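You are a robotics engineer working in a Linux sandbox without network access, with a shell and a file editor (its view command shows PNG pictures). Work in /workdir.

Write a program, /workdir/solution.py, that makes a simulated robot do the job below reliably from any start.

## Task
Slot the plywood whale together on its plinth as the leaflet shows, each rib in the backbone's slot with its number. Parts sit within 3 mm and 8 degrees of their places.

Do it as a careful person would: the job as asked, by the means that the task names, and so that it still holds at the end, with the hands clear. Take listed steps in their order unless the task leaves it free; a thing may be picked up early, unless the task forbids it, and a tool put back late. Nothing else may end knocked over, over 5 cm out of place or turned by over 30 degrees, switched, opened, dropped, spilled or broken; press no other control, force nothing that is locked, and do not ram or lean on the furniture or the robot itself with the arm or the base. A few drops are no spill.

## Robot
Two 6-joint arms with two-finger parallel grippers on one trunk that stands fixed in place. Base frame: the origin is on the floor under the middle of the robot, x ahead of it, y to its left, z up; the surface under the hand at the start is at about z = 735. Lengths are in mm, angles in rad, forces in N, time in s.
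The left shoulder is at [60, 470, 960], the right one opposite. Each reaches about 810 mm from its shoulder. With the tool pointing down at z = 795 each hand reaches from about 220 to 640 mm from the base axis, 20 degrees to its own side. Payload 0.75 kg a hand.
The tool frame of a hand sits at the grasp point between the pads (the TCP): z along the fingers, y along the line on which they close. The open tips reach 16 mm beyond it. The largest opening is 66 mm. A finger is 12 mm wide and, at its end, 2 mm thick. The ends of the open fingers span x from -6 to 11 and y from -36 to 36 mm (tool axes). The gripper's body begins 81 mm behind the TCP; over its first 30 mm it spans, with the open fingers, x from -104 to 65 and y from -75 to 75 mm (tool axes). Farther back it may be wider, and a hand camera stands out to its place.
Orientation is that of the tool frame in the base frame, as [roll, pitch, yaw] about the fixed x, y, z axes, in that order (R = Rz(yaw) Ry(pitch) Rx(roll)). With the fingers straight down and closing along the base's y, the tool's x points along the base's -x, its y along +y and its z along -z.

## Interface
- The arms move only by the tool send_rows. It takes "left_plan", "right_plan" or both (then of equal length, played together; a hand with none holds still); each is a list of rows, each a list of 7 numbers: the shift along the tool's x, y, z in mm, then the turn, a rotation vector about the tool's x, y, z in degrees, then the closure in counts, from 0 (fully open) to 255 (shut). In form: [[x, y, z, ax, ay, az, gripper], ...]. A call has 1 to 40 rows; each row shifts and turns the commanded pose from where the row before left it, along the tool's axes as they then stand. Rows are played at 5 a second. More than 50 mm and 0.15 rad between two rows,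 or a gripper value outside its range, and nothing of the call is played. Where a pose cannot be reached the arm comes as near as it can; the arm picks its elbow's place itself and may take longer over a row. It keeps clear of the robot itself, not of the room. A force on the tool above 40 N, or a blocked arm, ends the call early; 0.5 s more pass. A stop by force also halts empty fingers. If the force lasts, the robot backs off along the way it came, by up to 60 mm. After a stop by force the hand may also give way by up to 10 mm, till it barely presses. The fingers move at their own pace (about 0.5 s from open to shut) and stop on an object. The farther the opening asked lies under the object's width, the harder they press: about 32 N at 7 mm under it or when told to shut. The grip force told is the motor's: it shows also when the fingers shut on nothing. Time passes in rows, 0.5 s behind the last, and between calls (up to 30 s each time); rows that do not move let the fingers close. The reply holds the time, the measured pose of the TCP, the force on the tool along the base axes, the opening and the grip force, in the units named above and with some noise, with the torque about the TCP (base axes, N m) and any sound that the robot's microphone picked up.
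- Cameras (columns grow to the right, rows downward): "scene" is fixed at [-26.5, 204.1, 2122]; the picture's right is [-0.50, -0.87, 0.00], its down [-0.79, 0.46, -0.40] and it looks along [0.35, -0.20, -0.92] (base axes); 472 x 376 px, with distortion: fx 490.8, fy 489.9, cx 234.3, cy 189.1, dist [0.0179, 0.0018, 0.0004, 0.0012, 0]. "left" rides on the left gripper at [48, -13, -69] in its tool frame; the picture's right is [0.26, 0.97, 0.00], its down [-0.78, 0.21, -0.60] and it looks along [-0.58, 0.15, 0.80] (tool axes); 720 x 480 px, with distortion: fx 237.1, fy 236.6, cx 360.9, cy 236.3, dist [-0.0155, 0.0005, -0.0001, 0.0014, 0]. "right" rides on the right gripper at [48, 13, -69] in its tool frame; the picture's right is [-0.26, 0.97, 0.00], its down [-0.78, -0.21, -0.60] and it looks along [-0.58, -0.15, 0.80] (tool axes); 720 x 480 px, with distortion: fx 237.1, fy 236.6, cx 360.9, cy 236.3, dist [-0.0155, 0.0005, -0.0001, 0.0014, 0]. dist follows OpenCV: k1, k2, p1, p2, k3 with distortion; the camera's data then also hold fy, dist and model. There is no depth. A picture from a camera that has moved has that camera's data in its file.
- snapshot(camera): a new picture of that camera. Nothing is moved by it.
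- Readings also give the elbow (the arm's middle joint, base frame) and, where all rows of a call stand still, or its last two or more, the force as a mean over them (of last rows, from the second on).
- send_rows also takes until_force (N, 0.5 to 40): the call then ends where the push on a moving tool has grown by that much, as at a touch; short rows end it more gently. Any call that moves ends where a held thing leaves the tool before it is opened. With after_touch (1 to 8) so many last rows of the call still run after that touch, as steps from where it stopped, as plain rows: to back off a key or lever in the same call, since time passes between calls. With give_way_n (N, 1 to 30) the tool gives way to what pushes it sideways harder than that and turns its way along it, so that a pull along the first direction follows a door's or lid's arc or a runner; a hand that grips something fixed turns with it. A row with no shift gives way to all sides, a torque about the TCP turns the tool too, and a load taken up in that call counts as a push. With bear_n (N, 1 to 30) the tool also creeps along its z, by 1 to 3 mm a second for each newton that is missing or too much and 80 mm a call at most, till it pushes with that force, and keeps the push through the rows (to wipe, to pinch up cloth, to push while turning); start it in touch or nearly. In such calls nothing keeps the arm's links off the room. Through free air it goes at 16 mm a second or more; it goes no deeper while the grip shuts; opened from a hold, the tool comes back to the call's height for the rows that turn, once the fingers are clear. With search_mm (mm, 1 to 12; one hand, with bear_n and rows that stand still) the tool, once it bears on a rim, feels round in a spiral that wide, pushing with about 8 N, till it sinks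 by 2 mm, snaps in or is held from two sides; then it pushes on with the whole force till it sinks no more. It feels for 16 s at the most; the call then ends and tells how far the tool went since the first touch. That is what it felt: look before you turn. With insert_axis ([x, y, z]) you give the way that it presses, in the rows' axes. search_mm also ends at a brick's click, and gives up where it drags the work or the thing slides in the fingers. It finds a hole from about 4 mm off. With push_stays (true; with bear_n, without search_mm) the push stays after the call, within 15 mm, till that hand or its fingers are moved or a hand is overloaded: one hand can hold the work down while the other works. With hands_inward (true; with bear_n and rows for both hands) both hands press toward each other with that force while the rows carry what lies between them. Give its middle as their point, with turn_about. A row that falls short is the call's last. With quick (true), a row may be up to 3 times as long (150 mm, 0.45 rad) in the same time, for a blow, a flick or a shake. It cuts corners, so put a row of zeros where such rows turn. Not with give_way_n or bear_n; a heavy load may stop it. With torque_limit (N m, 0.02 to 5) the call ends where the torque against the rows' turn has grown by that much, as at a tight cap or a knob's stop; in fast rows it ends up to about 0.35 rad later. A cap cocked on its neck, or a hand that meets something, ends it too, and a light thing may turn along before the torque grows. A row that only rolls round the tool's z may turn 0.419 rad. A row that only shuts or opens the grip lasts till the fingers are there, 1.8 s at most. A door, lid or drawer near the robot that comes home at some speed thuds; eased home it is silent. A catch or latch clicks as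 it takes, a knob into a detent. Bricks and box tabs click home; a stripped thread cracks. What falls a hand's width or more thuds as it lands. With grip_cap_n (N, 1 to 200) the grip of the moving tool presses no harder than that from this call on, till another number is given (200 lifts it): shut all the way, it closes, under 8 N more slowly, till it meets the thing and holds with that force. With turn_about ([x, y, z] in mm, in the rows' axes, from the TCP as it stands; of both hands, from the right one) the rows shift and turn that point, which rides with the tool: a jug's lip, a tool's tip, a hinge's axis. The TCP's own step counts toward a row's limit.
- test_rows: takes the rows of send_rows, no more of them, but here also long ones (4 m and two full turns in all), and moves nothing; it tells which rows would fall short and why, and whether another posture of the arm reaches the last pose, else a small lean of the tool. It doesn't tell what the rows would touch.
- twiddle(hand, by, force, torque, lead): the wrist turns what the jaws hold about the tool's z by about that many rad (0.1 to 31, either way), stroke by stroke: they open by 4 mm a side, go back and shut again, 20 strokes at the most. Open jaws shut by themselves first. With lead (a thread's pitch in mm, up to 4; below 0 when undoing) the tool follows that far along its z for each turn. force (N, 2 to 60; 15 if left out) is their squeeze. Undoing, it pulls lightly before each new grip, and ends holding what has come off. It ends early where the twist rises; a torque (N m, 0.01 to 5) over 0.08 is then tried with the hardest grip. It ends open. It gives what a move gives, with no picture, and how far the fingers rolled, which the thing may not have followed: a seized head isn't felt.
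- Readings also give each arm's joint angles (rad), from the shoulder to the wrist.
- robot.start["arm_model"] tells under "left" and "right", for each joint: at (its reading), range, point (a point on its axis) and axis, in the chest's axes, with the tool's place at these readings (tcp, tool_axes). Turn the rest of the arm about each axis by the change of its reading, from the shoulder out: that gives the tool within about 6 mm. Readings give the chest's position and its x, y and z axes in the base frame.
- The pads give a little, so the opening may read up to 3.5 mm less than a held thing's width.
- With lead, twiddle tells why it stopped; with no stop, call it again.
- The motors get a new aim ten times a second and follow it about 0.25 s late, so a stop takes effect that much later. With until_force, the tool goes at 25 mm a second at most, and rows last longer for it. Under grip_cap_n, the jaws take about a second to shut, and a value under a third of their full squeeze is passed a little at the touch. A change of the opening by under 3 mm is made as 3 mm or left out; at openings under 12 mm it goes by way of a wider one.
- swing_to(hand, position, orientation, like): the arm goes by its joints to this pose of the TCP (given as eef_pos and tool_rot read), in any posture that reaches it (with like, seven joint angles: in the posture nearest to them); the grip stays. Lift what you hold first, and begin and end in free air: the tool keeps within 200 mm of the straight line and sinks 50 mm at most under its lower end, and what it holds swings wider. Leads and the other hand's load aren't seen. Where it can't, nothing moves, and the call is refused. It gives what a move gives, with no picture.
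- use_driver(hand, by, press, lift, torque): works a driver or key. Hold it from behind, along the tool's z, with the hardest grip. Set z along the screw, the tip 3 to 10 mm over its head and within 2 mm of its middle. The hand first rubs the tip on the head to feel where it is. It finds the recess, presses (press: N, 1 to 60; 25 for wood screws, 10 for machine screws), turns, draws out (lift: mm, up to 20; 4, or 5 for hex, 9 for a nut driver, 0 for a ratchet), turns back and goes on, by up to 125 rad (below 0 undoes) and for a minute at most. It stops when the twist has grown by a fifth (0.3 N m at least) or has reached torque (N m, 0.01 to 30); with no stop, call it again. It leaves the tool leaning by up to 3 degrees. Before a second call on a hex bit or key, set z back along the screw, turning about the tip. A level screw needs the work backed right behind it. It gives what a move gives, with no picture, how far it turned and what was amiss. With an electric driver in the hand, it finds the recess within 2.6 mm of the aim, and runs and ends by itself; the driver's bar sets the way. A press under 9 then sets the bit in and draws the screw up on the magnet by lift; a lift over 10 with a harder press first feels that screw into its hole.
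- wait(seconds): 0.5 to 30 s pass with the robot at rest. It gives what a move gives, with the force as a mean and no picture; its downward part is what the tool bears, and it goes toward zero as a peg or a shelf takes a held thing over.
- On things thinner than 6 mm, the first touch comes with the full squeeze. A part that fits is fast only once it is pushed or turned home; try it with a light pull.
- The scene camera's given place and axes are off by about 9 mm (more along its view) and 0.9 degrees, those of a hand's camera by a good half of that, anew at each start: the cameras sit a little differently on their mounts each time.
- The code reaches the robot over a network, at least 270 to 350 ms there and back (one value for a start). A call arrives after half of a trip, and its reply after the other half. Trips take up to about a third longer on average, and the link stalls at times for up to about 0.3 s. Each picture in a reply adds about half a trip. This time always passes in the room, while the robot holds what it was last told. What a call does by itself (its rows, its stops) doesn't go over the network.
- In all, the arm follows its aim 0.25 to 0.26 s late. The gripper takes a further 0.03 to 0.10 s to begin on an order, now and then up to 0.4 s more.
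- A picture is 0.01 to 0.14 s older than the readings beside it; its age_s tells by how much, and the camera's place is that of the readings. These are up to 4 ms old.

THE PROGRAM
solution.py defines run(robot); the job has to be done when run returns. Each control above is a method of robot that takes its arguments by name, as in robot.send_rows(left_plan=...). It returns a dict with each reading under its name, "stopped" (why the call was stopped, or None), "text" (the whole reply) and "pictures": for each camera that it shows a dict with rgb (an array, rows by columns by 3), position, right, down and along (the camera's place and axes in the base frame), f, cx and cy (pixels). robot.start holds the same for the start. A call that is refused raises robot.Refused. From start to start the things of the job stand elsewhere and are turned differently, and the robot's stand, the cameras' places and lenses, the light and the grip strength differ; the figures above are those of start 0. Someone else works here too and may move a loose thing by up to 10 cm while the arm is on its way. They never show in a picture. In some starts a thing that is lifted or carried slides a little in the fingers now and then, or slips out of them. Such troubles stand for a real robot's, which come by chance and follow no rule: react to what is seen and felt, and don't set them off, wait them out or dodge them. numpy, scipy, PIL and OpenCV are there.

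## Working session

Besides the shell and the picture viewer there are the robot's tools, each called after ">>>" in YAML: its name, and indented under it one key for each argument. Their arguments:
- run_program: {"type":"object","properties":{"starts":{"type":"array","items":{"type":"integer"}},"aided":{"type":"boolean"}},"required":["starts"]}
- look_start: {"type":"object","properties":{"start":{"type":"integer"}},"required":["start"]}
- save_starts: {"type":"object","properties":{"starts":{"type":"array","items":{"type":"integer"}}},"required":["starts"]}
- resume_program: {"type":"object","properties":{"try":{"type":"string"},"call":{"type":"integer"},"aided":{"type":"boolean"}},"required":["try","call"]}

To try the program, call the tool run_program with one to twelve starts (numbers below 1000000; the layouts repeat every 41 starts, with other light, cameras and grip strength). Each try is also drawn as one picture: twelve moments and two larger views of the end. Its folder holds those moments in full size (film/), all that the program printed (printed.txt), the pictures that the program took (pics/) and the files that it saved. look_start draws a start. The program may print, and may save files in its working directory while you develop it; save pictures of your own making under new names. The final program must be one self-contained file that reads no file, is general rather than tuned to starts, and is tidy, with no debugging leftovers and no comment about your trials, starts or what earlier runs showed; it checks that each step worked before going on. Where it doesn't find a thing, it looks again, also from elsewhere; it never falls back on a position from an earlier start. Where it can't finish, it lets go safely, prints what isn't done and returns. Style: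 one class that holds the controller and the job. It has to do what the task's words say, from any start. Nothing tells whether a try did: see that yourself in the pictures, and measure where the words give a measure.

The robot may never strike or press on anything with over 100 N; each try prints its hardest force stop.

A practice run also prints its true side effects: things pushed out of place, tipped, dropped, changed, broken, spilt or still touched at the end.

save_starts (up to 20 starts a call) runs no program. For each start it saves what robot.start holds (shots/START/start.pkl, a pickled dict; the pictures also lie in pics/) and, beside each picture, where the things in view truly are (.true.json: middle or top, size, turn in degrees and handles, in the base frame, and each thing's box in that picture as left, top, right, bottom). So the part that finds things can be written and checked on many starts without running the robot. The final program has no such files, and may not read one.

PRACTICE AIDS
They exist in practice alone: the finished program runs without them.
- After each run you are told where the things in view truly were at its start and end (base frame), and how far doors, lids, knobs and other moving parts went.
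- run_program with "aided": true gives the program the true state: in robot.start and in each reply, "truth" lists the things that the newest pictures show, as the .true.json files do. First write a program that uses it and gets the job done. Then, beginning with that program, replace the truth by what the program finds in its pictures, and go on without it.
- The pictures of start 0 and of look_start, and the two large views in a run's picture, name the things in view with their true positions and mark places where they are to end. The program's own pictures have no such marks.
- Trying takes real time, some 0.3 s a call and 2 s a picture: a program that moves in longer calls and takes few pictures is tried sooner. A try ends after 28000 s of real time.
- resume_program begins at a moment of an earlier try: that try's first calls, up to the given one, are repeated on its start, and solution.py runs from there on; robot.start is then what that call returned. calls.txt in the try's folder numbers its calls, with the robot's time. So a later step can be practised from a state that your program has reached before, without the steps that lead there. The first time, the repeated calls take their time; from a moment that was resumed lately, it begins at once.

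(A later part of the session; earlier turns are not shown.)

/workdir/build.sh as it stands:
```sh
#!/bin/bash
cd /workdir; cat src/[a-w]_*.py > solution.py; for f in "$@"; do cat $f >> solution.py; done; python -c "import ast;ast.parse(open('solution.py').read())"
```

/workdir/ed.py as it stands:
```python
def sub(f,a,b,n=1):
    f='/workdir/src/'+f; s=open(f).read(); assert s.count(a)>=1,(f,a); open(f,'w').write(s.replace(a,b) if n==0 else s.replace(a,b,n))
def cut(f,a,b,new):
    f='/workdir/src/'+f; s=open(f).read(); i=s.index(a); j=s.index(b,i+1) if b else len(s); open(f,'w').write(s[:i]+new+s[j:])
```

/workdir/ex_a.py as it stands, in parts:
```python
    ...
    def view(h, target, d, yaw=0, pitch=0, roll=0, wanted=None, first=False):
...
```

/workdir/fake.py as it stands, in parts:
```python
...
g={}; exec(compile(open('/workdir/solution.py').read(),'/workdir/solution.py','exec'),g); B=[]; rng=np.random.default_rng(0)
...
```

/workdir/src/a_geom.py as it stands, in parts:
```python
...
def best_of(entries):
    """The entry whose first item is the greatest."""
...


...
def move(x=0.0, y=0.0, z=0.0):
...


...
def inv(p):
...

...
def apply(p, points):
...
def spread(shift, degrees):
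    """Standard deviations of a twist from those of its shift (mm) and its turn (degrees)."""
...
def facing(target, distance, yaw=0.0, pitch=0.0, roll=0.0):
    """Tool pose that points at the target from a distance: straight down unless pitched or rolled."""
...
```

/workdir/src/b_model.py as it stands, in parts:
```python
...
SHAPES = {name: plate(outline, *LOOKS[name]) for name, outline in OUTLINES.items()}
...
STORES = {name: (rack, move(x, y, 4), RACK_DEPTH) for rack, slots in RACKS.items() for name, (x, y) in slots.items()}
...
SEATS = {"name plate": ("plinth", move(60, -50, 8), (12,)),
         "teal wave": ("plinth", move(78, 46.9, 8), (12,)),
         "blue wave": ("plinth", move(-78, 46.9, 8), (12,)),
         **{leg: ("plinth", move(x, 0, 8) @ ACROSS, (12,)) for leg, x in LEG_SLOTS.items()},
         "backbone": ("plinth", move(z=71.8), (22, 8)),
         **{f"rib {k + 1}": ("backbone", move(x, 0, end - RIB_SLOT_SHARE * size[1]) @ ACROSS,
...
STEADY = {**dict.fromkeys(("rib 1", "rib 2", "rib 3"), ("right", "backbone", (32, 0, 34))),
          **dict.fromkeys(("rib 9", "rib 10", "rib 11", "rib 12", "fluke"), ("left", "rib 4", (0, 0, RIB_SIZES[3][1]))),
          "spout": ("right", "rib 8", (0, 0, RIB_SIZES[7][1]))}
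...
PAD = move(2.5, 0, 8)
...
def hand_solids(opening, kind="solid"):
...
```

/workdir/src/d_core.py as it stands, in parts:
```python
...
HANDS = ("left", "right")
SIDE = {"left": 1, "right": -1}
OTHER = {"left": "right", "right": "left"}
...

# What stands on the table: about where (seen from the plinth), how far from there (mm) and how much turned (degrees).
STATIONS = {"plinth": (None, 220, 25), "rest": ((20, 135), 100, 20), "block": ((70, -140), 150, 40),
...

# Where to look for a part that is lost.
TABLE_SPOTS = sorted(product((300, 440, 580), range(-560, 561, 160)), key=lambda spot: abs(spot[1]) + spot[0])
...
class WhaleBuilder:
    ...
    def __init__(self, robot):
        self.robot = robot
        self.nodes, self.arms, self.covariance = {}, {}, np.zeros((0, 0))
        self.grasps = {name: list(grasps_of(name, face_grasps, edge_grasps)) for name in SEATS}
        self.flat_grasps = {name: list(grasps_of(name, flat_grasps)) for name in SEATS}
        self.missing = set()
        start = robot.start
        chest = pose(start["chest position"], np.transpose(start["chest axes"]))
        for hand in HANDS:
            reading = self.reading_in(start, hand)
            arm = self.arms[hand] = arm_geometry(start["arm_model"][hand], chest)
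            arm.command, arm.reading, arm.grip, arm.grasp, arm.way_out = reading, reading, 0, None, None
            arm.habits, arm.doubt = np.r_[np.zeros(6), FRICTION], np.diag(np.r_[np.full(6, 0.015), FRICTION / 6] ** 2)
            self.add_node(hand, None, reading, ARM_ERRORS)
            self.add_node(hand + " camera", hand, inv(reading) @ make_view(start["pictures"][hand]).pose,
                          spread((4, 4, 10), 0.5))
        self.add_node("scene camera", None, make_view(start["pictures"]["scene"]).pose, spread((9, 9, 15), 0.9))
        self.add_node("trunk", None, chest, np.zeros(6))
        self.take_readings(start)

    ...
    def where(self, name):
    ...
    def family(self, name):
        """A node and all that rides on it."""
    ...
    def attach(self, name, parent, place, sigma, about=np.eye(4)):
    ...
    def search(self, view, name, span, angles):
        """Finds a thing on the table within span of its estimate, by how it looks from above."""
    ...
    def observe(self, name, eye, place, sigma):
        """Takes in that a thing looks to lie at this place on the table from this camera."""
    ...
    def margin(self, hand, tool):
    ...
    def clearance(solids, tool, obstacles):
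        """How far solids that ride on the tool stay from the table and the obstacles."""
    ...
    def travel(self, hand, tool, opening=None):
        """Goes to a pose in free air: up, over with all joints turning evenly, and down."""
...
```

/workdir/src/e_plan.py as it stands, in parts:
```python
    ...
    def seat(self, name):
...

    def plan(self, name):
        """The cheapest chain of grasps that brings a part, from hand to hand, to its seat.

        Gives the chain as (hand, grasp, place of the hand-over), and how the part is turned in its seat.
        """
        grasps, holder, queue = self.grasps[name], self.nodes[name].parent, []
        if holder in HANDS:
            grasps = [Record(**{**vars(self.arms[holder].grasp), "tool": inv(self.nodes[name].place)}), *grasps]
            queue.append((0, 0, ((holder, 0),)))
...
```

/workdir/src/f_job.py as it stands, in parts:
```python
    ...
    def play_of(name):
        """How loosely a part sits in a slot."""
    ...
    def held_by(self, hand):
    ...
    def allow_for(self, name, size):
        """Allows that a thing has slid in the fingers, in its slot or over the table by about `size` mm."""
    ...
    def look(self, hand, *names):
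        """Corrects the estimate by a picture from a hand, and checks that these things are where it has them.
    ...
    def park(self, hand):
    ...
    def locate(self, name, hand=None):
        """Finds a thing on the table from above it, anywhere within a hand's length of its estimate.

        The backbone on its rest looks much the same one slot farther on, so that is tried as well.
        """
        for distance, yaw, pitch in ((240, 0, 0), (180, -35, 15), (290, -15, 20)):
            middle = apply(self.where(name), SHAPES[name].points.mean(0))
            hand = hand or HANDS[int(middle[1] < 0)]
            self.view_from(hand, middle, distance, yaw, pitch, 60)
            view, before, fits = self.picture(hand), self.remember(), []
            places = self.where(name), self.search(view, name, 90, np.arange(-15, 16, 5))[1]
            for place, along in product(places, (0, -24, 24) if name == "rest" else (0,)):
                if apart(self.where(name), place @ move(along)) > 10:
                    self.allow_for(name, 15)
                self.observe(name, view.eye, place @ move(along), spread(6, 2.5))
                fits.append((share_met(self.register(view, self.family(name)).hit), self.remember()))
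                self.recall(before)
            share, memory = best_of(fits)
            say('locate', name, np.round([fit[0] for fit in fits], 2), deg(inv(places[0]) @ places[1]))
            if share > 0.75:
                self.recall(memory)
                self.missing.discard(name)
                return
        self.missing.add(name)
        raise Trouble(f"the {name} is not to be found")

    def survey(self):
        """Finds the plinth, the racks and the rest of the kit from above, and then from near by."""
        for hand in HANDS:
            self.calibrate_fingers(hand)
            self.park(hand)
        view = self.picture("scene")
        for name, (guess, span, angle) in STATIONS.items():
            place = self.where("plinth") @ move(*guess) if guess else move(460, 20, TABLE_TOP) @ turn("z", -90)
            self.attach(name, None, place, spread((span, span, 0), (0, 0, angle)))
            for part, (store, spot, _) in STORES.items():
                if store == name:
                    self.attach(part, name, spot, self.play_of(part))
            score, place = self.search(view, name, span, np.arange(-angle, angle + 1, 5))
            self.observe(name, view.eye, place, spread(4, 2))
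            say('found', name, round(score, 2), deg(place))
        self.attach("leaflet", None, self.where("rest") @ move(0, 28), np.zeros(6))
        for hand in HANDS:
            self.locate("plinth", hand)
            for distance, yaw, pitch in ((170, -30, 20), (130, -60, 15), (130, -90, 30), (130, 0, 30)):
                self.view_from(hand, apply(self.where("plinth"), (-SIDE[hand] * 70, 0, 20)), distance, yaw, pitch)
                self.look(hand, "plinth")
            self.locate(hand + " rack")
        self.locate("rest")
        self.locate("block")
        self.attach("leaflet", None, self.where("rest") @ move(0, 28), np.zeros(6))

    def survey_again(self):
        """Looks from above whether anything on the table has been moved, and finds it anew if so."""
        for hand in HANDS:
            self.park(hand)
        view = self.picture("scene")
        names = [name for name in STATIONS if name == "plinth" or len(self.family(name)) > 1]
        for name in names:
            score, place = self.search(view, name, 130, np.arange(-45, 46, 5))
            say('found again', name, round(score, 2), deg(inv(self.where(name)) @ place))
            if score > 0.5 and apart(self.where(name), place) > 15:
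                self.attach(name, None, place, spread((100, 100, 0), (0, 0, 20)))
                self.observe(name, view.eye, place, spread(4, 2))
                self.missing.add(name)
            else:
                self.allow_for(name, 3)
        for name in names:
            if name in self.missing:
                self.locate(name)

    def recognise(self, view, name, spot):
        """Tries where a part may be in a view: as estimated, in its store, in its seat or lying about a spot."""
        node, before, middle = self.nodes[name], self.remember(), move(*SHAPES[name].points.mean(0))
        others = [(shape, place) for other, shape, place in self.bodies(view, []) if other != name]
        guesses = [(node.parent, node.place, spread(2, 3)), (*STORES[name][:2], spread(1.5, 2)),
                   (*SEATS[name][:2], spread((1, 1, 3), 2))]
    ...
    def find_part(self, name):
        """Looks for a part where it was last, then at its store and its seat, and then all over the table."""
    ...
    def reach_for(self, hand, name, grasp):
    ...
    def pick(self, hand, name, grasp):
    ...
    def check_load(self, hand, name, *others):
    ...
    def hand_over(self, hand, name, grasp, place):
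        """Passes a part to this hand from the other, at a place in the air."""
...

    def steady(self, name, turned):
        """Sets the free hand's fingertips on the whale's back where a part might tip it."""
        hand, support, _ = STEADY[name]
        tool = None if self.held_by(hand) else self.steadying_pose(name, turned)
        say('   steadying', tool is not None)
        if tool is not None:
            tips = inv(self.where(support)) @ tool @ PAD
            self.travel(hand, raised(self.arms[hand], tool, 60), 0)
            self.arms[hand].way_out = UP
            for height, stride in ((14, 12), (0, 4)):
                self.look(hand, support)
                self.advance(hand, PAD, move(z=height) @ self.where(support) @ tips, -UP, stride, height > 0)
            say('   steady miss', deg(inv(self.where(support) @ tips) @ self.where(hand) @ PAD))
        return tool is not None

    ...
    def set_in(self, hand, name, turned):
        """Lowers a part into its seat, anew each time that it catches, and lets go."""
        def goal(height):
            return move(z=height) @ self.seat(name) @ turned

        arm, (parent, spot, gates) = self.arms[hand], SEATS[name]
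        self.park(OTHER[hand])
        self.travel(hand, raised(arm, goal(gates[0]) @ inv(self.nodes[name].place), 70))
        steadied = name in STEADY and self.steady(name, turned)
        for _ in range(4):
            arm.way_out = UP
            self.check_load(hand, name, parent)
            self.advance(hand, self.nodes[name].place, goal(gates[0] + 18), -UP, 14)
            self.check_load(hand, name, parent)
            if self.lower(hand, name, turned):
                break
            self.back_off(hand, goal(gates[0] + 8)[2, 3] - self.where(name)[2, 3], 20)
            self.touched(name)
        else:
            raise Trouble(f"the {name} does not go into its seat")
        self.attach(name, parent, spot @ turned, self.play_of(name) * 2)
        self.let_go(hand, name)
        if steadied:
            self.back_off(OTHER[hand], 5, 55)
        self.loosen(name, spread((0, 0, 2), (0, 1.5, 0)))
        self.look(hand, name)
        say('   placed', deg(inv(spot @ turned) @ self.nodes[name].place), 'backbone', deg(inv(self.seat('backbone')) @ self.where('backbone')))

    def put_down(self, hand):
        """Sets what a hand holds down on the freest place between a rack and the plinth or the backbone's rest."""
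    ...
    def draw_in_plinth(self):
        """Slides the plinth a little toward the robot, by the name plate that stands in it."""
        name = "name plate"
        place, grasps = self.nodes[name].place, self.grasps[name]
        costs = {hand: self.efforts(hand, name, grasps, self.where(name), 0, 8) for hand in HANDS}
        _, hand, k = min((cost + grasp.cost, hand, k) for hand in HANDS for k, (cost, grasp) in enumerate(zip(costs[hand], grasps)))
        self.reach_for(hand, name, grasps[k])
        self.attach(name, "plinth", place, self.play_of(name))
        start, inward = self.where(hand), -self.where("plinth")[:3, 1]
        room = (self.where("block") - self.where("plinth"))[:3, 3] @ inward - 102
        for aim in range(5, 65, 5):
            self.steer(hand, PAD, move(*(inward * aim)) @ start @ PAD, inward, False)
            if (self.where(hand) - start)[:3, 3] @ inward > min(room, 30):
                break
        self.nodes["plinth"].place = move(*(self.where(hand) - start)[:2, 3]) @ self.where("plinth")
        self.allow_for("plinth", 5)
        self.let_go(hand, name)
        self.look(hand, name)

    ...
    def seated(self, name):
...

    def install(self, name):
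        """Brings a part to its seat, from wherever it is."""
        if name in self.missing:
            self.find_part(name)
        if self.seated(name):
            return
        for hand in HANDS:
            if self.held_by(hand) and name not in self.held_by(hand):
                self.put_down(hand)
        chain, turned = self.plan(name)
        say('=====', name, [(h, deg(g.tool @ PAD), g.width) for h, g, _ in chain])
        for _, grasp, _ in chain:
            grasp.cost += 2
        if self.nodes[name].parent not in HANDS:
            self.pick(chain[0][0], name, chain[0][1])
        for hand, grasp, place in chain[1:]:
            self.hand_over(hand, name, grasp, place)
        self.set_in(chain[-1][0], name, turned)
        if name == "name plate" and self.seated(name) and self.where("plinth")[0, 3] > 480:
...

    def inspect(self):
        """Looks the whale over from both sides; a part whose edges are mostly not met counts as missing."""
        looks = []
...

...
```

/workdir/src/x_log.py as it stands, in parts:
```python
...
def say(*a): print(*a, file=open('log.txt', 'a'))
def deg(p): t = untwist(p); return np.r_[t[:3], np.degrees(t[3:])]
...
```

```bash
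cd /workdir && cat fake.py | cut -c1-220; cat pl.py | cut -c1-200; sed -n 145,160p src/a_geom.py
```

```text
"""Offline smoke test: soft joints without contacts; looks change nothing."""
import pickle,sys,os,numpy as np
from scipy.spatial.transform import Rotation as R
S=int(sys.argv[1]); D=f'/tmp/fk{S}'; os.makedirs(D,exist_ok=True); os.chdir(D); os.system(f'rm -f {D}/*')
st=pickle.load(open(f'/workdir/shots/{S}/start.pkl','rb')); W=pickle.load(open('/workdir/worlds.pkl','rb'))[S]
g={}; exec(compile(open('/workdir/solution.py').read(),'/workdir/solution.py','exec'),g); B=[]; rng=np.random.default_rng(0)
FR=g['FRICTION']*rng.uniform(.8,1.2,6)
class Robot:
    Refused=ZeroDivisionError; start=st
    def __init__(s): s.r=dict(st); s.r.update(stopped=None,text=''); s.n=0; s.cmd={h:g['WhaleBuilder'].reading_in(st,h) for h in('left','right')}; s.q={}
    def send_rows(s,left_plan=None,right_plan=None,**k):
        s.n+=1
        for h,pl in(('left',left_plan),('right',right_plan)):
            if not pl: continue
            arm=B[0].arms[h]; q=s.q.get(h,g['joints_for'](arm,s.cmd[h])); noise=g['twist'](rng.normal(size=6)*g['JITTER']*np.any(np.array(pl)[:,:6]))
            for row in pl:
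                assert np.linalg.norm(row[:3])<=50 and np.linalg.norm(row[3:6])<=8.59 and len(pl)<=40
                s.cmd[h]=s.cmd[h]@g['twist'](np.r_[row[:3],np.radians(row[3:6])]); c=g['joints_for'](arm,s.cmd[h]@noise)
                aim=c+np.array([-.003,.012+.01*np.sin(c[1]),.005*np.cos(c[1]+c[2]),-.012+.01*np.sin(c[3]),.01*np.cos(c[4]),.003])
                q=np.clip(q,aim-FR,aim+FR)
                gr=arm.grasp; s.r[h+'_opening']=max(float(np.interp(-row[6],[-255,-225,-180,-120,-60,0],[0,8,18.9,34.9,49.9,65.9])),gr.width-1 if gr else 0)
            q=s.q[h]=q+g['CREEP']*(aim-q); T=g['tool_at'](arm,q); s.r[h+'_eef_pos']=T[:3,3]; s.r[h+'_tool_rot']=R.from_matrix(T[:3,:3]).as_euler('xyz')
        return dict(s.r)
    def snapshot(s,camera): return dict(pictures={camera:st['pictures'][camera]})
WB=g['WhaleBuilder']
def survey(self):
    B.append(self)
    for n,p in W.items(): self.add_node(n,None,g['level'](W['rest']@g['move'](0,28) if n=='leaflet' else p,735),np.zeros(6))
    for part,(store,spot,_) in g['STORES'].items(): self.add_node(part,store,spot,np.zeros(6))
WB.survey=survey; looks=[0]; WB.survey_again=lambda s:None
def look(self,*a): looks[0]+=1
g['Dev'].look=look
r=Robot(); g['run'](r); print('calls',r.n,'looks',looks); os.system(f'python /workdir/ss.py {D}; grep "!!" {D}/log.txt')
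from dev import *
import time
W=pickle.load(open('worlds.pkl','rb'))
class R: pass
def world(s):
    r=R(); r.start=start(s); b=WhaleBuilder(r)
    for n,p in W[s].items():
        if n=='leaflet': p=W[s]['rest']@move(0,28)
        b.add_node(n,None,level(p,735),np.zeros(6))
    for part,(store,spot,_) in STORES.items(): b.add_node(part,store,spot,np.zeros(6))
    return b
def gname(g):
    p=g.tool@PAD; z=p[:3,2]
    return ('F%d'%round(np.degrees(np.arctan2(-z[0],-z[2]))) if g.width==6 else 'E%d'%round(np.degrees(np.arctan2(z[1],-z[2]))))+'@%d,%d'%(p[0,3],p[2,3])
def dep(name,g):
    if g.width>7: return 'E'
    p=g.tool@PAD; o=cv2.convexHull(np.array(OUTLINES[name],'f4'))
    return str(max(d for d in range(-5,40) if d<-4 or cv2.pointPolygonTest(o,tuple((p[:3,3]-d*p[:3,2])[[0,2]]),False)>=0))
if __name__=='__main__':
    if len(sys.argv)<2: print({n:len(g) for n,g in b.grasps.items()})
    for s in map(int,sys.argv[1:]):
        b=world(s); t=time.time(); out=[]; st=[]
        for name in SEATS:
            try:
                chain,turned=b.plan(name); h,g,_=chain[-1]
                r0=b.margin(chain[0][0],b.where(name)@chain[0][1].tool); r1=b.margin(h,b.seat(name)@turned@g.tool)
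                out.append(f"{name.replace(' ','').replace('rib','')[:6]}"+(f'[{r0:.0f},{r1:.0f}]' if min(r0,r1)<8 else '')+':'+'>'.join(dep(name,g) for h,g,_ in chain))
                if name in STEADY:
                    if STEADY[name][0]==h: st.append('x')
                    else:
                        b.nodes[name].parent=h; b.nodes[name].place=inv(g.tool); b.steadying_pose(name,turned); st.append('%d'%b.steady_merit)
            except Trouble as e: out.append('!!!'+name); turned=np.eye(4)
            b.nodes[name].parent=SEATS[name][0]; b.nodes[name].place=SEATS[name][1]@turned
            if name=='name plate' and b.where('plinth')[0,3]>480:
                inward=-b.where('plinth')[:3,1]; room=(b.where('block')-b.where('plinth'))[:3,3]@inward-102
                b.nodes['plinth'].place=move(*(inward*min(max(room,3),30)))@b.where('plinth')
        print(s,b.where('plinth')[:2,3].round(),round(time.time()-t),'steady',' '.join(st),'::',' '.join(out),flush=True)
def reach_margin(arm, tool):
    """How far (mm, or hundredths of a radian) a tool pose lies inside what the arm does well."""
    joints = joints_for(arm, tool)
    room = np.minimum(joints - arm.limits[:, 0], arm.limits[:, 1] - joints)
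    far = np.linalg.norm(wrist_offset(arm, tool))
    return min(arm.upper + arm.fore - 4 - far, far - 230, 100 * (room.min() - 0.06), 100 * (joints[4] - 0.3))


def raised(arm, tool, height):
    """A tool pose lifted, and drawn in toward the shoulder if it were out of reach otherwise."""
    tool = move(z=height) @ tool
    x, y, z = wrist_offset(arm, tool)
    keep = min(1, np.sqrt((arm.upper + arm.fore - 4) ** 2 - z * z) / np.hypot(x, y))
    return move(x * (keep - 1), y * (keep - 1)) @ tool
```

```bash
cd /workdir && sed -n 246,291p src/c_vision.py; grep "^found\|^locate" runs/033_start85/log.txt | head -12 | sed -E 's/ +/ /g'
```

```text
def flattened(view, plane, half, cell):
    """The picture as it lies on a plane (given in the camera's frame), and where the plane is in it."""
    x, y = np.meshgrid(*[np.arange(-n, n + 1) * cell for n in half])
    points = apply(plane, np.dstack([x, y, 0 * x]))
    pixels = project(view, points)
    return colours_at(view, pixels), (points[..., 2] > NEAR) & (pixels > 0).all(2) & (pixels < view.size - 1).all(2)


def template(eye, bodies, plane, half, cell):
    """How bodies on the table would look from the eye, flattened on a plane (all in the base frame)."""
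    along = plane[:3, 3] - eye
    distance = np.linalg.norm(along)
    aim = pose(eye, Rotation.align_vectors([along], [(0, 0, 1)])[0].as_matrix())
    size = int(2.6 * np.hypot(*half))
    view = Record(size=np.array([size, size]), focal=np.full(2, distance / cell), centre=np.full(2, size / 2),
                  dist=np.zeros(5), pose=aim)
    drawn = render(view, [(shape, inv(aim) @ place) for shape, place in bodies])
    colours = PALETTE[np.where(drawn.materials == UNKNOWN, TABLE, drawn.materials)]
    view.rgb = cv2.GaussianBlur(colours[drawn.face_at].astype("f4"), (0, 0), 0.9)
    return flattened(view, inv(aim) @ plane, half, cell)[0]


def vivid(picture):
    """A picture in which hue counts for more than brightness."""
    roots = np.sqrt(picture)
    return 4 * roots - 3 * roots.mean(2, keepdims=True)


def best_match(view, eye, bodies, middle, span, angles, cell):
    """Slides and turns the bodies over the table about `middle`; gives the best likeness and move."""
    points = np.vstack([apply(inv(middle) @ place, shape.points) for shape, place in bodies])
    half = ((abs(points[:, :2]).max(0) + 12) / cell).astype(int)
    model = vivid(template(eye[:3, 3], bodies, middle, half, cell))
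    slide = int(span / cell)
    best = (-1.0, np.eye(4))
    for angle in angles:
        plane = middle @ turn("z", angle)
        picture, inside = flattened(view, inv(eye) @ plane, half + slide, cell)
        picture[~inside] = PALETTE[TABLE]
        scores = cv2.matchTemplate(vivid(picture) + grain(picture.shape), model, cv2.TM_CCOEFF_NORMED)
        _, score, _, at = cv2.minMaxLoc(scores)
        if score > best[0]:
            best = (score, plane @ move(*(np.array(at) - slide) * cell) @ inv(middle))
    return best


found plinth 0.82 [489.16 -27.8 735. -0. -0. -98.5 ]
found rest 0.58 [524.66 -90.34 735. -0. -0. -93.49]
found block 0.88 [334.2 -99.93 735. 0. 0. -75.4 ]
found left rack 0.87 [535.93 300.45 735. 0. 0. -89.9 ]
found right rack 0.85 [ 590.39 -440. 735. -0. -0. -116.39]
locate plinth [0.54 0.96] [-33.52 -4.52 0. 0. 0. -3.5 ]
locate left rack [0.97 0.97] [-3. 0. 0. 0. 0. -0.]
locate plinth [0.97 0.97] [ -2.96 -21. 0. 0. 0. -1.5 ]
locate right rack [0.95 0.95] [-11.96 -17.96 0. 0. 0. -1.5 ]
locate rest [0.12 0.19 0.1 0.12 0.13 0.13] [15.79 -7.66 0. 0. 0. 5. ]
locate rest [0.1 0.1 0.19 0.12 0.14 0.11] [ 94.37 -17.14 0. 0. 0. -1.5 ]
locate rest [0.13 0.13 0.13 0.08 0.15 0.13] [ 3.52 -5.19 0. 0. 0. 6.5 ]
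```

```bash
cd /workdir && export OMP_NUM_THREADS=1 && python - <<'E'
from ed import *
sub('c_vision.py','slide = int(span / cell)','slide = np.divide(span, cell).astype(int)')
cut('d_core.py','# What stands on the table','# Where to look for a part','''# What stands on the table: about where (seen from the plinth), how far from there along its own x and y (mm),
# and how much turned (degrees).
STATIONS = {"plinth": (None, (220, 220), 25), "rest": ((0, 150), (130, 60), 15), "block": ((35, -195), (180, 120), 40),
            "left rack": ((-380, 40), (130, 170), 40), "right rack": ((360, 50), (130, 170), 40)}

''')
cut('f_job.py','            self.attach(name, None, place, spread((span, span, 0)','        self.attach("leaflet"','''            self.attach(name, None, place, spread((*span, 0), (0, 0, angle)))
            for part, (store, spot, _) in STORES.items():
                if store == name:
                    self.attach(part, name, spot, self.play_of(part))
            if name in self.missing:
                self.missing.discard(name)
            else:
                score, place = self.search(view, name, span, np.arange(-angle, angle + 1, 5))
                self.observe(name, view.eye, place, spread(4, 2))
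                say('found', name, round(score, 2), deg(place))
''')
sub('f_job.py','''        """Finds the plinth, the racks and the rest of the kit from above, and then from near by."""''','''        """Finds the plinth, the racks and the rest of the kit from above, and then from near by.

        What was missed by its likeness from above the last time is sought from near by alone.
        """''')
sub('f_job.py','self.search(view, name, 90, np.arange(-15, 16, 5))[1]','self.search(view, name, 120, np.arange(-25, 26, 5))[1]')
# cross look
sub('e_plan.py','''    def plan(self, name):''','''    def facing_pose(self, hand, name):
        """A pose from which this hand's camera has the face of a part that the other holds; or None."""
        target, normal = apply(self.where(name), SHAPES[name].points.mean(0)), self.where(name)[:3, 1]
        obstacles, best = self.obstacles(hand), (0, None)
        for yaw, pitch, distance in product((0, -30, -60, -80), (15, 30, 45), (80, 110, 150)):
            tool = facing(target, distance, SIDE[hand] * yaw, pitch) @ move(30)
            ray = target - (tool @ self.nodes[hand + " camera"].place)[:3, 3]
            merit = min(self.margin(hand, tool), 60 * abs(ray @ normal) / np.linalg.norm(ray) - 20 - distance / 20)
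            if merit > best[0]:
                best = best_of([best, (min(merit, 2 * self.clearance(hand_solids(66), tool, obstacles) - 50), tool)])
        self.facing_merit = best[0]
        return best[1]

    def plan(self, name):''')
sub('f_job.py','''    def steady(self, name, turned):''','''    def look_across(self, hand, name):
        """Sees from the free hand how a part lies in the other's fingers, whose own camera has it edge-on."""
        tool = self.facing_pose(OTHER[hand], name)
        say('   across', round(self.facing_merit))
        if tool is not None:
            self.check_load(hand, name, SEATS[name][0])
            self.travel(OTHER[hand], tool, 66)
            self.allow_for(name, 1.5)
            before = self.nodes[name].place
            self.look(OTHER[hand], name, SEATS[name][0])
            say('   crossed', deg(inv(PAD) @ self.nodes[name].place @ inv(before) @ PAD))

    def steady(self, name, turned):''')
sub('f_job.py','''        steadied = name in STEADY and self.steady(name, turned)
        for _ in range(4):''','''        self.look_across(hand, name)
        steadied = name in STEADY and self.steady(name, turned)
        if not steadied:
            self.park(OTHER[hand])
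        for _ in range(2):''')
# draw-in is tried again
sub('d_core.py','self.missing = set()','self.missing, self.pulls_left = set(), 3')
sub('f_job.py','''        self.reach_for(hand, name, grasps[k])
        self.attach(name, "plinth", place, self.play_of(name))
''','''        grasps[k].cost += 2
        self.pulls_left -= 1
        self.reach_for(hand, name, grasps[k])
        self.pulls_left = 0
        self.attach(name, "plinth", place, self.play_of(name))
''')
cut('f_job.py','        if name in self.missing:\n            self.find_part(name)','    def inspect','''        if name in self.missing:
            self.find_part(name)
        if not self.seated(name):
            self.bring(name)
        if self.family("plinth")[1:] == [name] and self.seated(name) and self.pulls_left and self.where("plinth")[0, 3] > 480:
            self.draw_in_plinth()

''')
sub('f_job.py','''    def install(self, name):
        """Brings a part to its seat, from wherever it is."""
''','''    def bring(self, name):
        """Takes a part from where it is, through one hand or more, into its seat."""
        for hand in HANDS:
            if self.held_by(hand) and name not in self.held_by(hand):
                self.put_down(hand)
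        chain, turned = self.plan(name)
        say('=====', name, [(h, deg(g.tool @ PAD), g.width) for h, g, _ in chain])
        for _, grasp, _ in chain:
            grasp.cost += 2
        if self.nodes[name].parent not in HANDS:
            self.pick(chain[0][0], name, chain[0][1])
        for hand, grasp, place in chain[1:]:
            self.hand_over(hand, name, grasp, place)
        self.set_in(chain[-1][0], name, turned)

    def install(self, name):
        """Sees to one step; a plinth that stands far off is drawn in while it bears the first part alone."""
''')
E
./build.sh src/x_log.py && (for s in 4 9; do (python fake.py $s > /tmp/f$s.txt 2>&1 &) ; done; sleep 240; for s in 4 9; do head -c 600 /tmp/f$s.txt; grep -h "across" /tmp/fk$s/log.txt | awk '{printf "%s ", $2}'; echo; grep '!!' /tmp/fk$s/log.txt; done)
```

```text
/tmp/fk4 987 408 lat rms [0.55 0.5 ] z mean/sd 0.23 1.06 rot rms [0.28 0.31 0.16] max [0.92 1.08 0.52]
EXC AttributeError("'NoneType' object has no attribute 'hit'")
The whale is built.
calls 1221 looks [310]
27 30 22 24 30 5 15 9 14 10 11 12 13 13 15 17 14 30 0 0 
/tmp/fk9 984 422 lat rms [0.49 0.48] z mean/sd 0.25 0.97 rot rms [0.23 0.28 0.17] max [0.9  1.19 0.69]
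EXC AttributeError("'NoneType' object has no attribute 'hit'")
The whale is built.
calls 1222 looks [312]
27 27 21 18 18 0 20 23 23 7 8 10 18 17 17 20 30 21 0 1 
```

```bash
cd /workdir && export OMP_NUM_THREADS=1 && python - <<'E'
from ed import *
sub('e_plan.py','product((0, -30, -60, -80), (15, 30, 45), (80, 110, 150))','product((0, -30, -60, -80), (15, 30, 45, 60), (80, 110, 150, 210))')
sub('../fake.py','def look(self,*a): looks[0]+=1','def look(self,*a): looks[0]+=1; return g["Record"](hit=np.ones(0,bool),names=np.array([],str))')
E
./build.sh src/x_log.py && (python fake.py 4 > /tmp/f4.txt 2>&1 & python fake.py 9 > /tmp/f9.txt 2>&1; wait; for s in 4 9; do head -c 600 /tmp/f$s.txt; grep -h "across" /tmp/fk$s/log.txt | awk '{printf "%s ", $2}'; echo; grep '!!' /tmp/fk$s/log.txt; done)
```

```text
/tmp/fk4 981 411 lat rms [0.52 0.49] z mean/sd 0.25 1.12 rot rms [0.28 0.28 0.15] max [0.94 0.78 0.53]
The whale is built.
calls 1216 looks [311]
30 30 22 30 30 22 30 30 30 30 30 30 30 30 30 30 30 30 0 26 
/tmp/fk9 987 418 lat rms [0.51 0.46] z mean/sd 0.06 0.95 rot rms [0.29 0.36 0.17] max [0.88 1.16 0.55]
The whale is built.
calls 1226 looks [314]
30 30 27 26 30 23 26 28 28 28 30 30 30 30 30 30 30 30 10 28 
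```

>>> run_program:
  starts: [85,92,87,99,83,84,88,93]
  aided: true

```text
start 85: the program ran to its end; ended at 3150 s after 1678 calls; force stops 0; side effects: none; picture: runs/034_start85/film.png
truly, at the start (base frame, mm): slotted plinth middle [485.0, -2.0, 745.0], turned -99.0 degrees; plywood leg middle [662.0, 321.0, 782.0], turned -90.0 degrees; plywood leg middle [697.0, -462.0, 782.0], turned -117.0 degrees; blue wave middle [392.0, 319.0, 757.0], turned -90.0 degrees; teal wave middle [505.0, -364.0, 757.0], turned -117.0 degrees; black name plate middle [457.0, -339.0, 756.0], turned -117.0 degrees; beige rib middle [447.0, 274.0, 772.0], turned -90.0 degrees; blue rib middle [501.0, 274.0, 776.0], turned -90.0 degrees; white flipper rib middle [554.0, 321.0, 779.0], turned -90.0 degrees; beige rib middle [609.0, 275.0, 780.0], turned -90.0 degrees; blue rib middle [608.0, 367.0, 779.0], turned -90.0 degrees; white rib middle [500.0, 366.0, 778.0], turned -90.0 degrees; beige rib middle [628.0, -479.0, 775.0], turned -117.0 degrees; blue rib middle [670.0, -397.0, 772.0], turned -117.0 degrees; white rib middle [622.0, -372.0, 769.0], turned -117.0 degrees; beige rib middle [532.0, -429.0, 766.0], turned -117.0 degrees
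truly, at the end (base frame, mm): slotted plinth middle [453.0, -7.0, 745.0], turned -102.0 degrees; plywood leg middle [471.0, 79.0, 786.0], turned 168.0 degrees; plywood leg middle [447.0, -38.0, 786.0], turned -12.0 degrees; blue wave middle [515.0, 60.0, 761.0], turned 78.0 degrees; teal wave middle [483.0, -93.0, 761.0], turned -102.0 degrees; black name plate middle [392.0, -56.0, 760.0], turned -101.0 degrees; beige rib middle [483.0, 138.0, 826.0], turned -12.0 degrees; blue rib middle [478.0, 115.0, 827.0], turned -11.0 degrees; white flipper rib middle [473.0, 91.0, 827.0], turned -11.0 degrees; beige rib middle [469.0, 68.0, 827.0], turned -12.0 degrees; blue rib middle [464.0, 44.0, 827.0], turned -13.0 degrees; white rib middle [459.0, 21.0, 827.0], turned -12.0 degrees; beige rib middle [454.0, -2.0, 827.0], turned 169.0 degrees; blue rib middle [450.0, -26.0, 826.0], turned 168.0 degrees; white rib middle [445.0, -50.0, 826.0], turned -12.0 degrees; beige rib middle [440.0, -73.0, 827.0], turned -11.0 degrees
The whale is built.

start 92: the program ran to its end; ended at 2907 s after 1639 calls; force stops 0; side effects: none; picture: runs/034_start92/film.png
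truly, at the start (base frame, mm): slotted plinth middle [475.0, -34.0, 745.0], turned -83.0 degrees; plywood leg middle [643.0, 441.0, 782.0], turned -78.0 degrees; plywood leg middle [674.0, -347.0, 782.0], turned -93.0 degrees; blue wave middle [379.0, 383.0, 757.0], turned -78.0 degrees; teal wave middle [458.0, -336.0, 757.0], turned -93.0 degrees; black name plate middle [404.0, -334.0, 756.0], turned -93.0 degrees; beige rib middle [442.0, 349.0, 772.0], turned -78.0 degrees; blue rib middle [495.0, 361.0, 776.0], turned -78.0 degrees; white flipper rib middle [538.0, 418.0, 779.0], turned -78.0 degrees; beige rib middle [600.0, 384.0, 780.0], turned -78.0 degrees; blue rib middle [580.0, 474.0, 779.0], turned -78.0 degrees; white rib middle [475.0, 451.0, 778.0], turned -78.0 degrees; beige rib middle [618.0, -390.0, 775.0], turned -93.0 degrees; blue rib middle [622.0, -298.0, 772.0], turned -93.0 degrees; white rib middle [568.0, -296.0, 769.0], turned -93.0 degrees; beige rib middle [510.0, -385.0, 766.0], turned -93.0 degrees
truly, at the end (base frame, mm): slotted plinth middle [475.0, -34.0, 745.0], turned -83.0 degrees; plywood leg middle [465.0, 53.0, 786.0], turned 7.0 degrees; plywood leg middle [480.0, -66.0, 786.0], turned 7.0 degrees; blue wave middle [513.0, 49.0, 761.0], turned 97.0 degrees; teal wave middle [532.0, -106.0, 761.0], turned -83.0 degrees; black name plate middle [433.0, -100.0, 760.0], turned -83.0 degrees; beige rib middle [457.0, 112.0, 826.0], turned -172.0 degrees; blue rib middle [460.0, 89.0, 827.0], turned -173.0 degrees; white flipper rib middle [463.0, 65.0, 827.0], turned 7.0 degrees; beige rib middle [466.0, 41.0, 827.0], turned 7.0 degrees; blue rib middle [469.0, 17.0, 827.0], turned 7.0 degrees; white rib middle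 [472.0, -7.0, 827.0], turned 7.0 degrees; beige rib middle [475.0, -30.0, 827.0], turned -174.0 degrees; blue rib middle [478.0, -54.0, 826.0], turned -172.0 degrees; white rib middle [481.0, -78.0, 826.0], turned 7.0 degrees; beige rib middle [485.0, -102.0, 827.0], turned -173.0 degrees
Trying again: the teal wave is not where it was
The whale is built.

start 87: the program ran to its end; ended at 1021 s after 377 calls; force stops 0; side effects: none; picture: runs/034_start87/film.png
truly, at the start (base frame, mm): slotted plinth middle [494.0, 61.0, 745.0], turned -84.0 degrees; plywood leg middle [665.0, 424.0, 782.0], turned -80.0 degrees; plywood leg middle [709.0, -332.0, 782.0], turned -84.0 degrees; blue wave middle [399.0, 379.0, 757.0], turned -80.0 degrees; teal wave middle [494.0, -355.0, 757.0], turned -84.0 degrees; black name plate middle [440.0, -361.0, 756.0], turned -84.0 degrees; beige rib middle [460.0, 343.0, 772.0], turned -80.0 degrees; blue rib middle [513.0, 352.0, 776.0], turned -80.0 degrees; white flipper rib middle [559.0, 406.0, 779.0], turned -80.0 degrees; beige rib middle [620.0, 370.0, 780.0], turned -80.0 degrees; blue rib middle [604.0, 461.0, 779.0], turned -80.0 degrees; white rib middle [498.0, 442.0, 778.0], turned -80.0 degrees; beige rib middle [660.0, -384.0, 775.0], turned -84.0 degrees; blue rib middle [650.0, -292.0, 772.0], turned -84.0 degrees; white rib middle [597.0, -298.0, 769.0], turned -84.0 degrees; beige rib middle [553.0, -395.0, 766.0], turned -84.0 degrees
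truly, at the end (base frame, mm): slotted plinth middle [463.0, 63.0, 745.0], turned -86.0 degrees; plywood leg middle [665.0, 424.0, 782.0], turned -80.0 degrees; plywood leg middle [709.0, -332.0, 782.0], turned -84.0 degrees; blue wave middle [399.0, 379.0, 757.0], turned -80.0 degrees; teal wave middle [496.0, -376.0, 764.0], turned -84.0 degrees; black name plate middle [418.0, -1.0, 760.0], turned -86.0 degrees; beige rib middle [460.0, 343.0, 772.0], turned -80.0 degrees; blue rib middle [513.0, 352.0, 776.0], turned -80.0 degrees; white flipper rib middle [559.0, 406.0, 779.0], turned -80.0 degrees; beige rib middle [620.0, 370.0, 780.0], turned -80.0 degrees; blue rib middle [604.0, 461.0, 779.0], turned -80.0 degrees; white rib middle [498.0, 442.0, 778.0], turned -80.0 degrees; beige rib middle [660.0, -384.0, 775.0], turned -84.0 degrees; blue rib middle [650.0, -292.0, 772.0], turned -84.0 degrees; white rib middle [597.0, -298.0, 769.0], turned -84.0 degrees; beige rib middle [553.0, -395.0, 766.0], turned -84.0 degrees
Trying again: the right arm stopped short: stopped in row 6 (right hand): the held thing left the tool; the commanded pose is now the measured one
Trying again: the teal wave is not to be found
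Trying again: the teal wave is not to be found
Trying again: the teal wave is not to be found
Trying again: the teal wave is not to be found
Trying again: the teal wave is not where it was
Not in place: teal wave, blue wave, front leg, hind leg, backbone, rib 1, rib 2, rib 3, rib 4, rib 5, rib 6, rib 7, rib 8, rib 9, rib 10, rib 11, rib 12, fluke, spout.

start 99: the program ran to its end; ended at 3752 s after 2040 calls; force stops 0; side effects: none; picture: runs/034_start99/film.png
truly, at the start (base frame, mm): slotted plinth middle [532.0, 113.0, 745.0], turned -94.0 degrees; plywood leg middle [681.0, 458.0, 782.0], turned -86.0 degrees; plywood leg middle [728.0, -259.0, 782.0], turned -79.0 degrees; blue wave middle [412.0, 440.0, 757.0], turned -86.0 degrees; teal wave middle [516.0, -301.0, 757.0], turned -79.0 degrees; black name plate middle [463.0, -311.0, 756.0], turned -79.0 degrees; beige rib middle [469.0, 398.0, 772.0], turned -86.0 degrees; blue rib middle [522.0, 401.0, 776.0], turned -86.0 degrees; white flipper rib middle [573.0, 451.0, 779.0], turned -86.0 degrees; beige rib middle [630.0, 408.0, 780.0], turned -86.0 degrees; blue rib middle [624.0, 500.0, 779.0], turned -86.0 degrees; white rib middle [516.0, 493.0, 778.0], turned -86.0 degrees; beige rib middle [684.0, -314.0, 775.0], turned -79.0 degrees; blue rib middle [666.0, -224.0, 772.0], turned -79.0 degrees; white rib middle [613.0, -235.0, 769.0], turned -79.0 degrees; beige rib middle [578.0, -335.0, 766.0], turned -79.0 degrees
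truly, at the end (base frame, mm): slotted plinth middle [504.0, 120.0, 745.0], turned -96.0 degrees; plywood leg middle [501.0, 88.0, 786.0], turned 174.0 degrees; blue wave middle [559.0, 193.0, 761.0], turned 84.0 degrees; teal wave middle [543.0, 37.0, 761.0], turned -96.0 degrees; black name plate middle [448.0, 66.0, 760.0], turned -96.0 degrees; beige rib middle [520.0, 267.0, 826.0], turned -6.0 degrees; blue rib middle [517.0, 243.0, 827.0], turned -6.0 degrees; white flipper rib middle [515.0, 220.0, 827.0], turned -5.0 degrees; beige rib middle [513.0, 196.0, 827.0], turned -6.0 degrees; blue rib middle [510.0, 172.0, 827.0], turned -6.0 degrees; white rib middle [508.0, 148.0, 827.0], turned -6.0 degrees; beige rib middle [505.0, 124.0, 827.0], turned -6.0 degrees; blue rib middle [503.0, 100.0, 826.0], turned -6.0 degrees; white rib middle [500.0, 77.0, 826.0], turned -6.0 degrees; beige rib middle [498.0, 52.0, 827.0], turned -7.0 degrees; blue rib middle [496.0, 28.0, 828.0], turned -6.0 degrees
Trying again: the name plate is not where it was
The whale is built.

start 83: the program ran to its end; ended at 3062 s after 1687 calls; force stops 0; side effects: none; picture: runs/034_start83/film.png
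truly, at the start (base frame, mm): slotted plinth middle [493.0, 50.0, 745.0], turned -95.0 degrees; plywood leg middle [604.0, 437.0, 782.0], turned -82.0 degrees; plywood leg middle [617.0, -306.0, 782.0], turned -82.0 degrees; blue wave middle [337.0, 401.0, 757.0], turned -82.0 degrees; teal wave middle [403.0, -335.0, 757.0], turned -82.0 degrees; black name plate middle [349.0, -342.0, 756.0], turned -82.0 degrees; beige rib middle [396.0, 362.0, 772.0], turned -82.0 degrees; blue rib middle [450.0, 369.0, 776.0], turned -82.0 degrees; white flipper rib middle [497.0, 422.0, 779.0], turned -82.0 degrees; beige rib middle [557.0, 384.0, 780.0], turned -82.0 degrees; blue rib middle [545.0, 475.0, 779.0], turned -82.0 degrees; white rib middle [438.0, 461.0, 778.0], turned -82.0 degrees; beige rib middle [569.0, -359.0, 775.0], turned -82.0 degrees; blue rib middle [557.0, -268.0, 772.0], turned -82.0 degrees; white rib middle [504.0, -275.0, 769.0], turned -82.0 degrees; beige rib middle [462.0, -373.0, 766.0], turned -82.0 degrees
truly, at the end (base frame, mm): slotted plinth middle [463.0, 44.0, 745.0], turned -98.0 degrees; plywood leg middle [476.0, 131.0, 786.0], turned -8.0 degrees; plywood leg middle [459.0, 12.0, 786.0], turned -8.0 degrees; blue wave middle [521.0, 114.0, 761.0], turned 82.0 degrees; teal wave middle [499.0, -40.0, 761.0], turned 82.0 degrees; black name plate middle [405.0, -8.0, 760.0], turned -98.0 degrees; beige rib middle [484.0, 190.0, 826.0], turned -8.0 degrees; blue rib middle [481.0, 167.0, 827.0], turned -8.0 degrees; white flipper rib middle [477.0, 143.0, 827.0], turned -8.0 degrees; beige rib middle [474.0, 119.0, 827.0], turned -8.0 degrees; blue rib middle [471.0, 95.0, 827.0], turned -8.0 degrees; white rib middle [468.0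, 71.0, 827.0], turned 172.0 degrees; beige rib middle [464.0, 48.0, 827.0], turned -8.0 degrees; blue rib middle [461.0, 24.0, 826.0], turned -8.0 degrees; white rib middle [458.0, 0.0, 826.0], turned 172.0 degrees; beige rib middle [454.0, -24.0, 827.0], turned 172.0 degrees
The whale is built.

start 84: the program ran to its end; ended at 2912 s after 1633 calls; force stops 0; side effects: none; picture: runs/034_start84/film.png
truly, at the start (base frame, mm): slotted plinth middle [452.0, -46.0, 745.0], turned -92.0 degrees; plywood leg middle [558.0, 333.0, 782.0], turned -105.0 degrees; plywood leg middle [584.0, -384.0, 782.0], turned -77.0 degrees; blue wave middle [297.0, 404.0, 757.0], turned -105.0 degrees; teal wave middle [374.0, -431.0, 757.0], turned -77.0 degrees; black name plate middle [321.0, -443.0, 756.0], turned -77.0 degrees; beige rib middle [337.0, 345.0, 772.0], turned -105.0 degrees; blue rib middle [389.0, 331.0, 776.0], turned -105.0 degrees; white flipper rib middle [454.0, 361.0, 779.0], turned -105.0 degrees; beige rib middle [494.0, 302.0, 780.0], turned -105.0 degrees; blue rib middle [518.0, 391.0, 779.0], turned -105.0 degrees; white rib middle [414.0, 420.0, 778.0], turned -105.0 degrees; beige rib middle [542.0, -441.0, 775.0], turned -77.0 degrees; blue rib middle [522.0, -351.0, 772.0], turned -77.0 degrees; white rib middle [469.0, -363.0, 769.0], turned -77.0 degrees; beige rib middle [436.0, -464.0, 766.0], turned -77.0 degrees
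truly, at the end (base frame, mm): slotted plinth middle [452.0, -46.0, 745.0], turned -92.0 degrees; plywood leg middle [455.0, 42.0, 786.0], turned -2.0 degrees; plywood leg middle [451.0, -78.0, 786.0], turned -2.0 degrees; blue wave middle [502.0, 30.0, 761.0], turned 88.0 degrees; teal wave middle [496.0, -126.0, 761.0], turned -92.0 degrees; black name plate middle [400.0, -105.0, 760.0], turned -92.0 degrees; beige rib middle [458.0, 102.0, 826.0], turned 178.0 degrees; blue rib middle [457.0, 78.0, 827.0], turned 178.0 degrees; white flipper rib middle [456.0, 54.0, 827.0], turned -2.0 degrees; beige rib middle [455.0, 30.0, 827.0], turned -2.0 degrees; blue rib middle [455.0, 6.0, 827.0], turned 178.0 degrees; white rib middle [454.0, -18.0, 827.0], turned -2.0 degrees; beige rib middle [453.0, -42.0, 827.0], turned -2.0 degrees; blue rib middle [452.0, -66.0, 826.0], turned 178.0 degrees; white rib middle [451.0, -90.0, 826.0], turned 178.0 degrees; beige rib middle [450.0, -114.0, 827.0], turned 178.0 degrees
The whale is built.

start 88: the program ran to its end; ended at 3013 s after 1635 calls; force stops 0; side effects: none; picture: runs/034_start88/film.png
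truly, at the start (base frame, mm): slotted plinth middle [441.0, 7.0, 745.0], turned -94.0 degrees; plywood leg middle [599.0, 321.0, 782.0], turned -103.0 degrees; plywood leg middle [569.0, -364.0, 782.0], turned -90.0 degrees; blue wave middle [336.0, 384.0, 757.0], turned -103.0 degrees; teal wave middle [353.0, -364.0, 757.0], turned -90.0 degrees; black name plate middle [299.0, -364.0, 756.0], turned -90.0 degrees; beige rib middle [378.0, 327.0, 772.0], turned -103.0 degrees; blue rib middle [431.0, 314.0, 776.0], turned -103.0 degrees; white flipper rib middle [494.0, 346.0, 779.0], turned -103.0 degrees; beige rib middle [536.0, 289.0, 780.0], turned -103.0 degrees; blue rib middle [557.0, 379.0, 779.0], turned -103.0 degrees; white rib middle [452.0, 404.0, 778.0], turned -103.0 degrees; beige rib middle [515.0, -410.0, 775.0], turned -90.0 degrees; blue rib middle [515.0, -318.0, 772.0], turned -90.0 degrees; white rib middle [461.0, -318.0, 769.0], turned -90.0 degrees; beige rib middle [407.0, -410.0, 766.0], turned -90.0 degrees
truly, at the end (base frame, mm): slotted plinth middle [442.0, 7.0, 745.0], turned -94.0 degrees; plywood leg middle [447.0, 95.0, 786.0], turned -4.0 degrees; plywood leg middle [440.0, -25.0, 786.0], turned 176.0 degrees; blue wave middle [493.0, 82.0, 761.0], turned 86.0 degrees; teal wave middle [483.0, -74.0, 761.0], turned 86.0 degrees; black name plate middle [388.0, -49.0, 760.0], turned -94.0 degrees; beige rib middle [451.0, 155.0, 826.0], turned -4.0 degrees; blue rib middle [450.0, 131.0, 827.0], turned -4.0 degrees; white flipper rib middle [448.0, 107.0, 827.0], turned -4.0 degrees; beige rib middle [447.0, 83.0, 827.0], turned -4.0 degrees; blue rib middle [445.0, 59.0, 827.0], turned 176.0 degrees; white rib middle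 [444.0, 35.0, 827.0], turned -3.0 degrees; beige rib middle [442.0, 11.0, 827.0], turned 176.0 degrees; blue rib middle [440.0, -13.0, 826.0], turned 176.0 degrees; white rib middle [439.0, -36.0, 826.0], turned 176.0 degrees; beige rib middle [437.0, -61.0, 827.0], turned 176.0 degrees
The whale is built.

start 93: the program ran to its end; ended at 3279 s after 1750 calls; force stops 0; side effects: none; picture: runs/034_start93/film.png
truly, at the start (base frame, mm): slotted plinth middle [482.0, 63.0, 745.0], turned -92.0 degrees; plywood leg middle [651.0, 418.0, 782.0], turned -94.0 degrees; plywood leg middle [684.0, -343.0, 782.0], turned -86.0 degrees; blue wave middle [382.0, 434.0, 757.0], turned -94.0 degrees; teal wave middle [469.0, -359.0, 757.0], turned -86.0 degrees; black name plate middle [415.0, -363.0, 756.0], turned -86.0 degrees; beige rib middle [433.0, 385.0, 772.0], turned -94.0 degrees; blue rib middle [487.0, 382.0, 776.0], turned -94.0 degrees; white flipper rib middle [543.0, 424.0, 779.0], turned -94.0 degrees; beige rib middle [594.0, 375.0, 780.0], turned -94.0 degrees; blue rib middle [600.0, 467.0, 779.0], turned -94.0 degrees; white rib middle [492.0, 474.0, 778.0], turned -94.0 degrees; beige rib middle [634.0, -393.0, 775.0], turned -86.0 degrees; blue rib middle [627.0, -301.0, 772.0], turned -86.0 degrees; white rib middle [573.0, -305.0, 769.0], turned -86.0 degrees; beige rib middle [526.0, -401.0, 766.0], turned -86.0 degrees
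truly, at the end (base frame, mm): slotted plinth middle [483.0, 63.0, 745.0], turned -92.0 degrees; plywood leg middle [486.0, 152.0, 786.0], turned -2.0 degrees; plywood leg middle [482.0, 32.0, 786.0], turned -2.0 degrees; blue wave middle [532.0, 140.0, 761.0], turned -92.0 degrees; teal wave middle [527.0, -16.0, 761.0], turned -92.0 degrees; black name plate middle [431.0, 5.0, 760.0], turned -92.0 degrees; beige rib middle [488.0, 212.0, 826.0], turned -2.0 degrees; blue rib middle [487.0, 188.0, 827.0], turned -2.0 degrees; white flipper rib middle [487.0, 164.0, 827.0], turned -2.0 degrees; beige rib middle [486.0, 140.0, 827.0], turned -2.0 degrees; blue rib middle [485.0, 116.0, 827.0], turned 178.0 degrees; white rib middle [485.0, 92.0, 827.0], turned -2.0 degrees; beige rib middle [484.0, 68.0, 827.0], turned -2.0 degrees; blue rib middle [483.0, 44.0, 826.0], turned 179.0 degrees; white rib middle [482.0, 20.0, 826.0], turned 178.0 degrees; beige rib middle [481.0, -4.0, 827.0], turned 178.0 degrees
Trying again: the rib 10 does not go into its seat
The whale is built.
```

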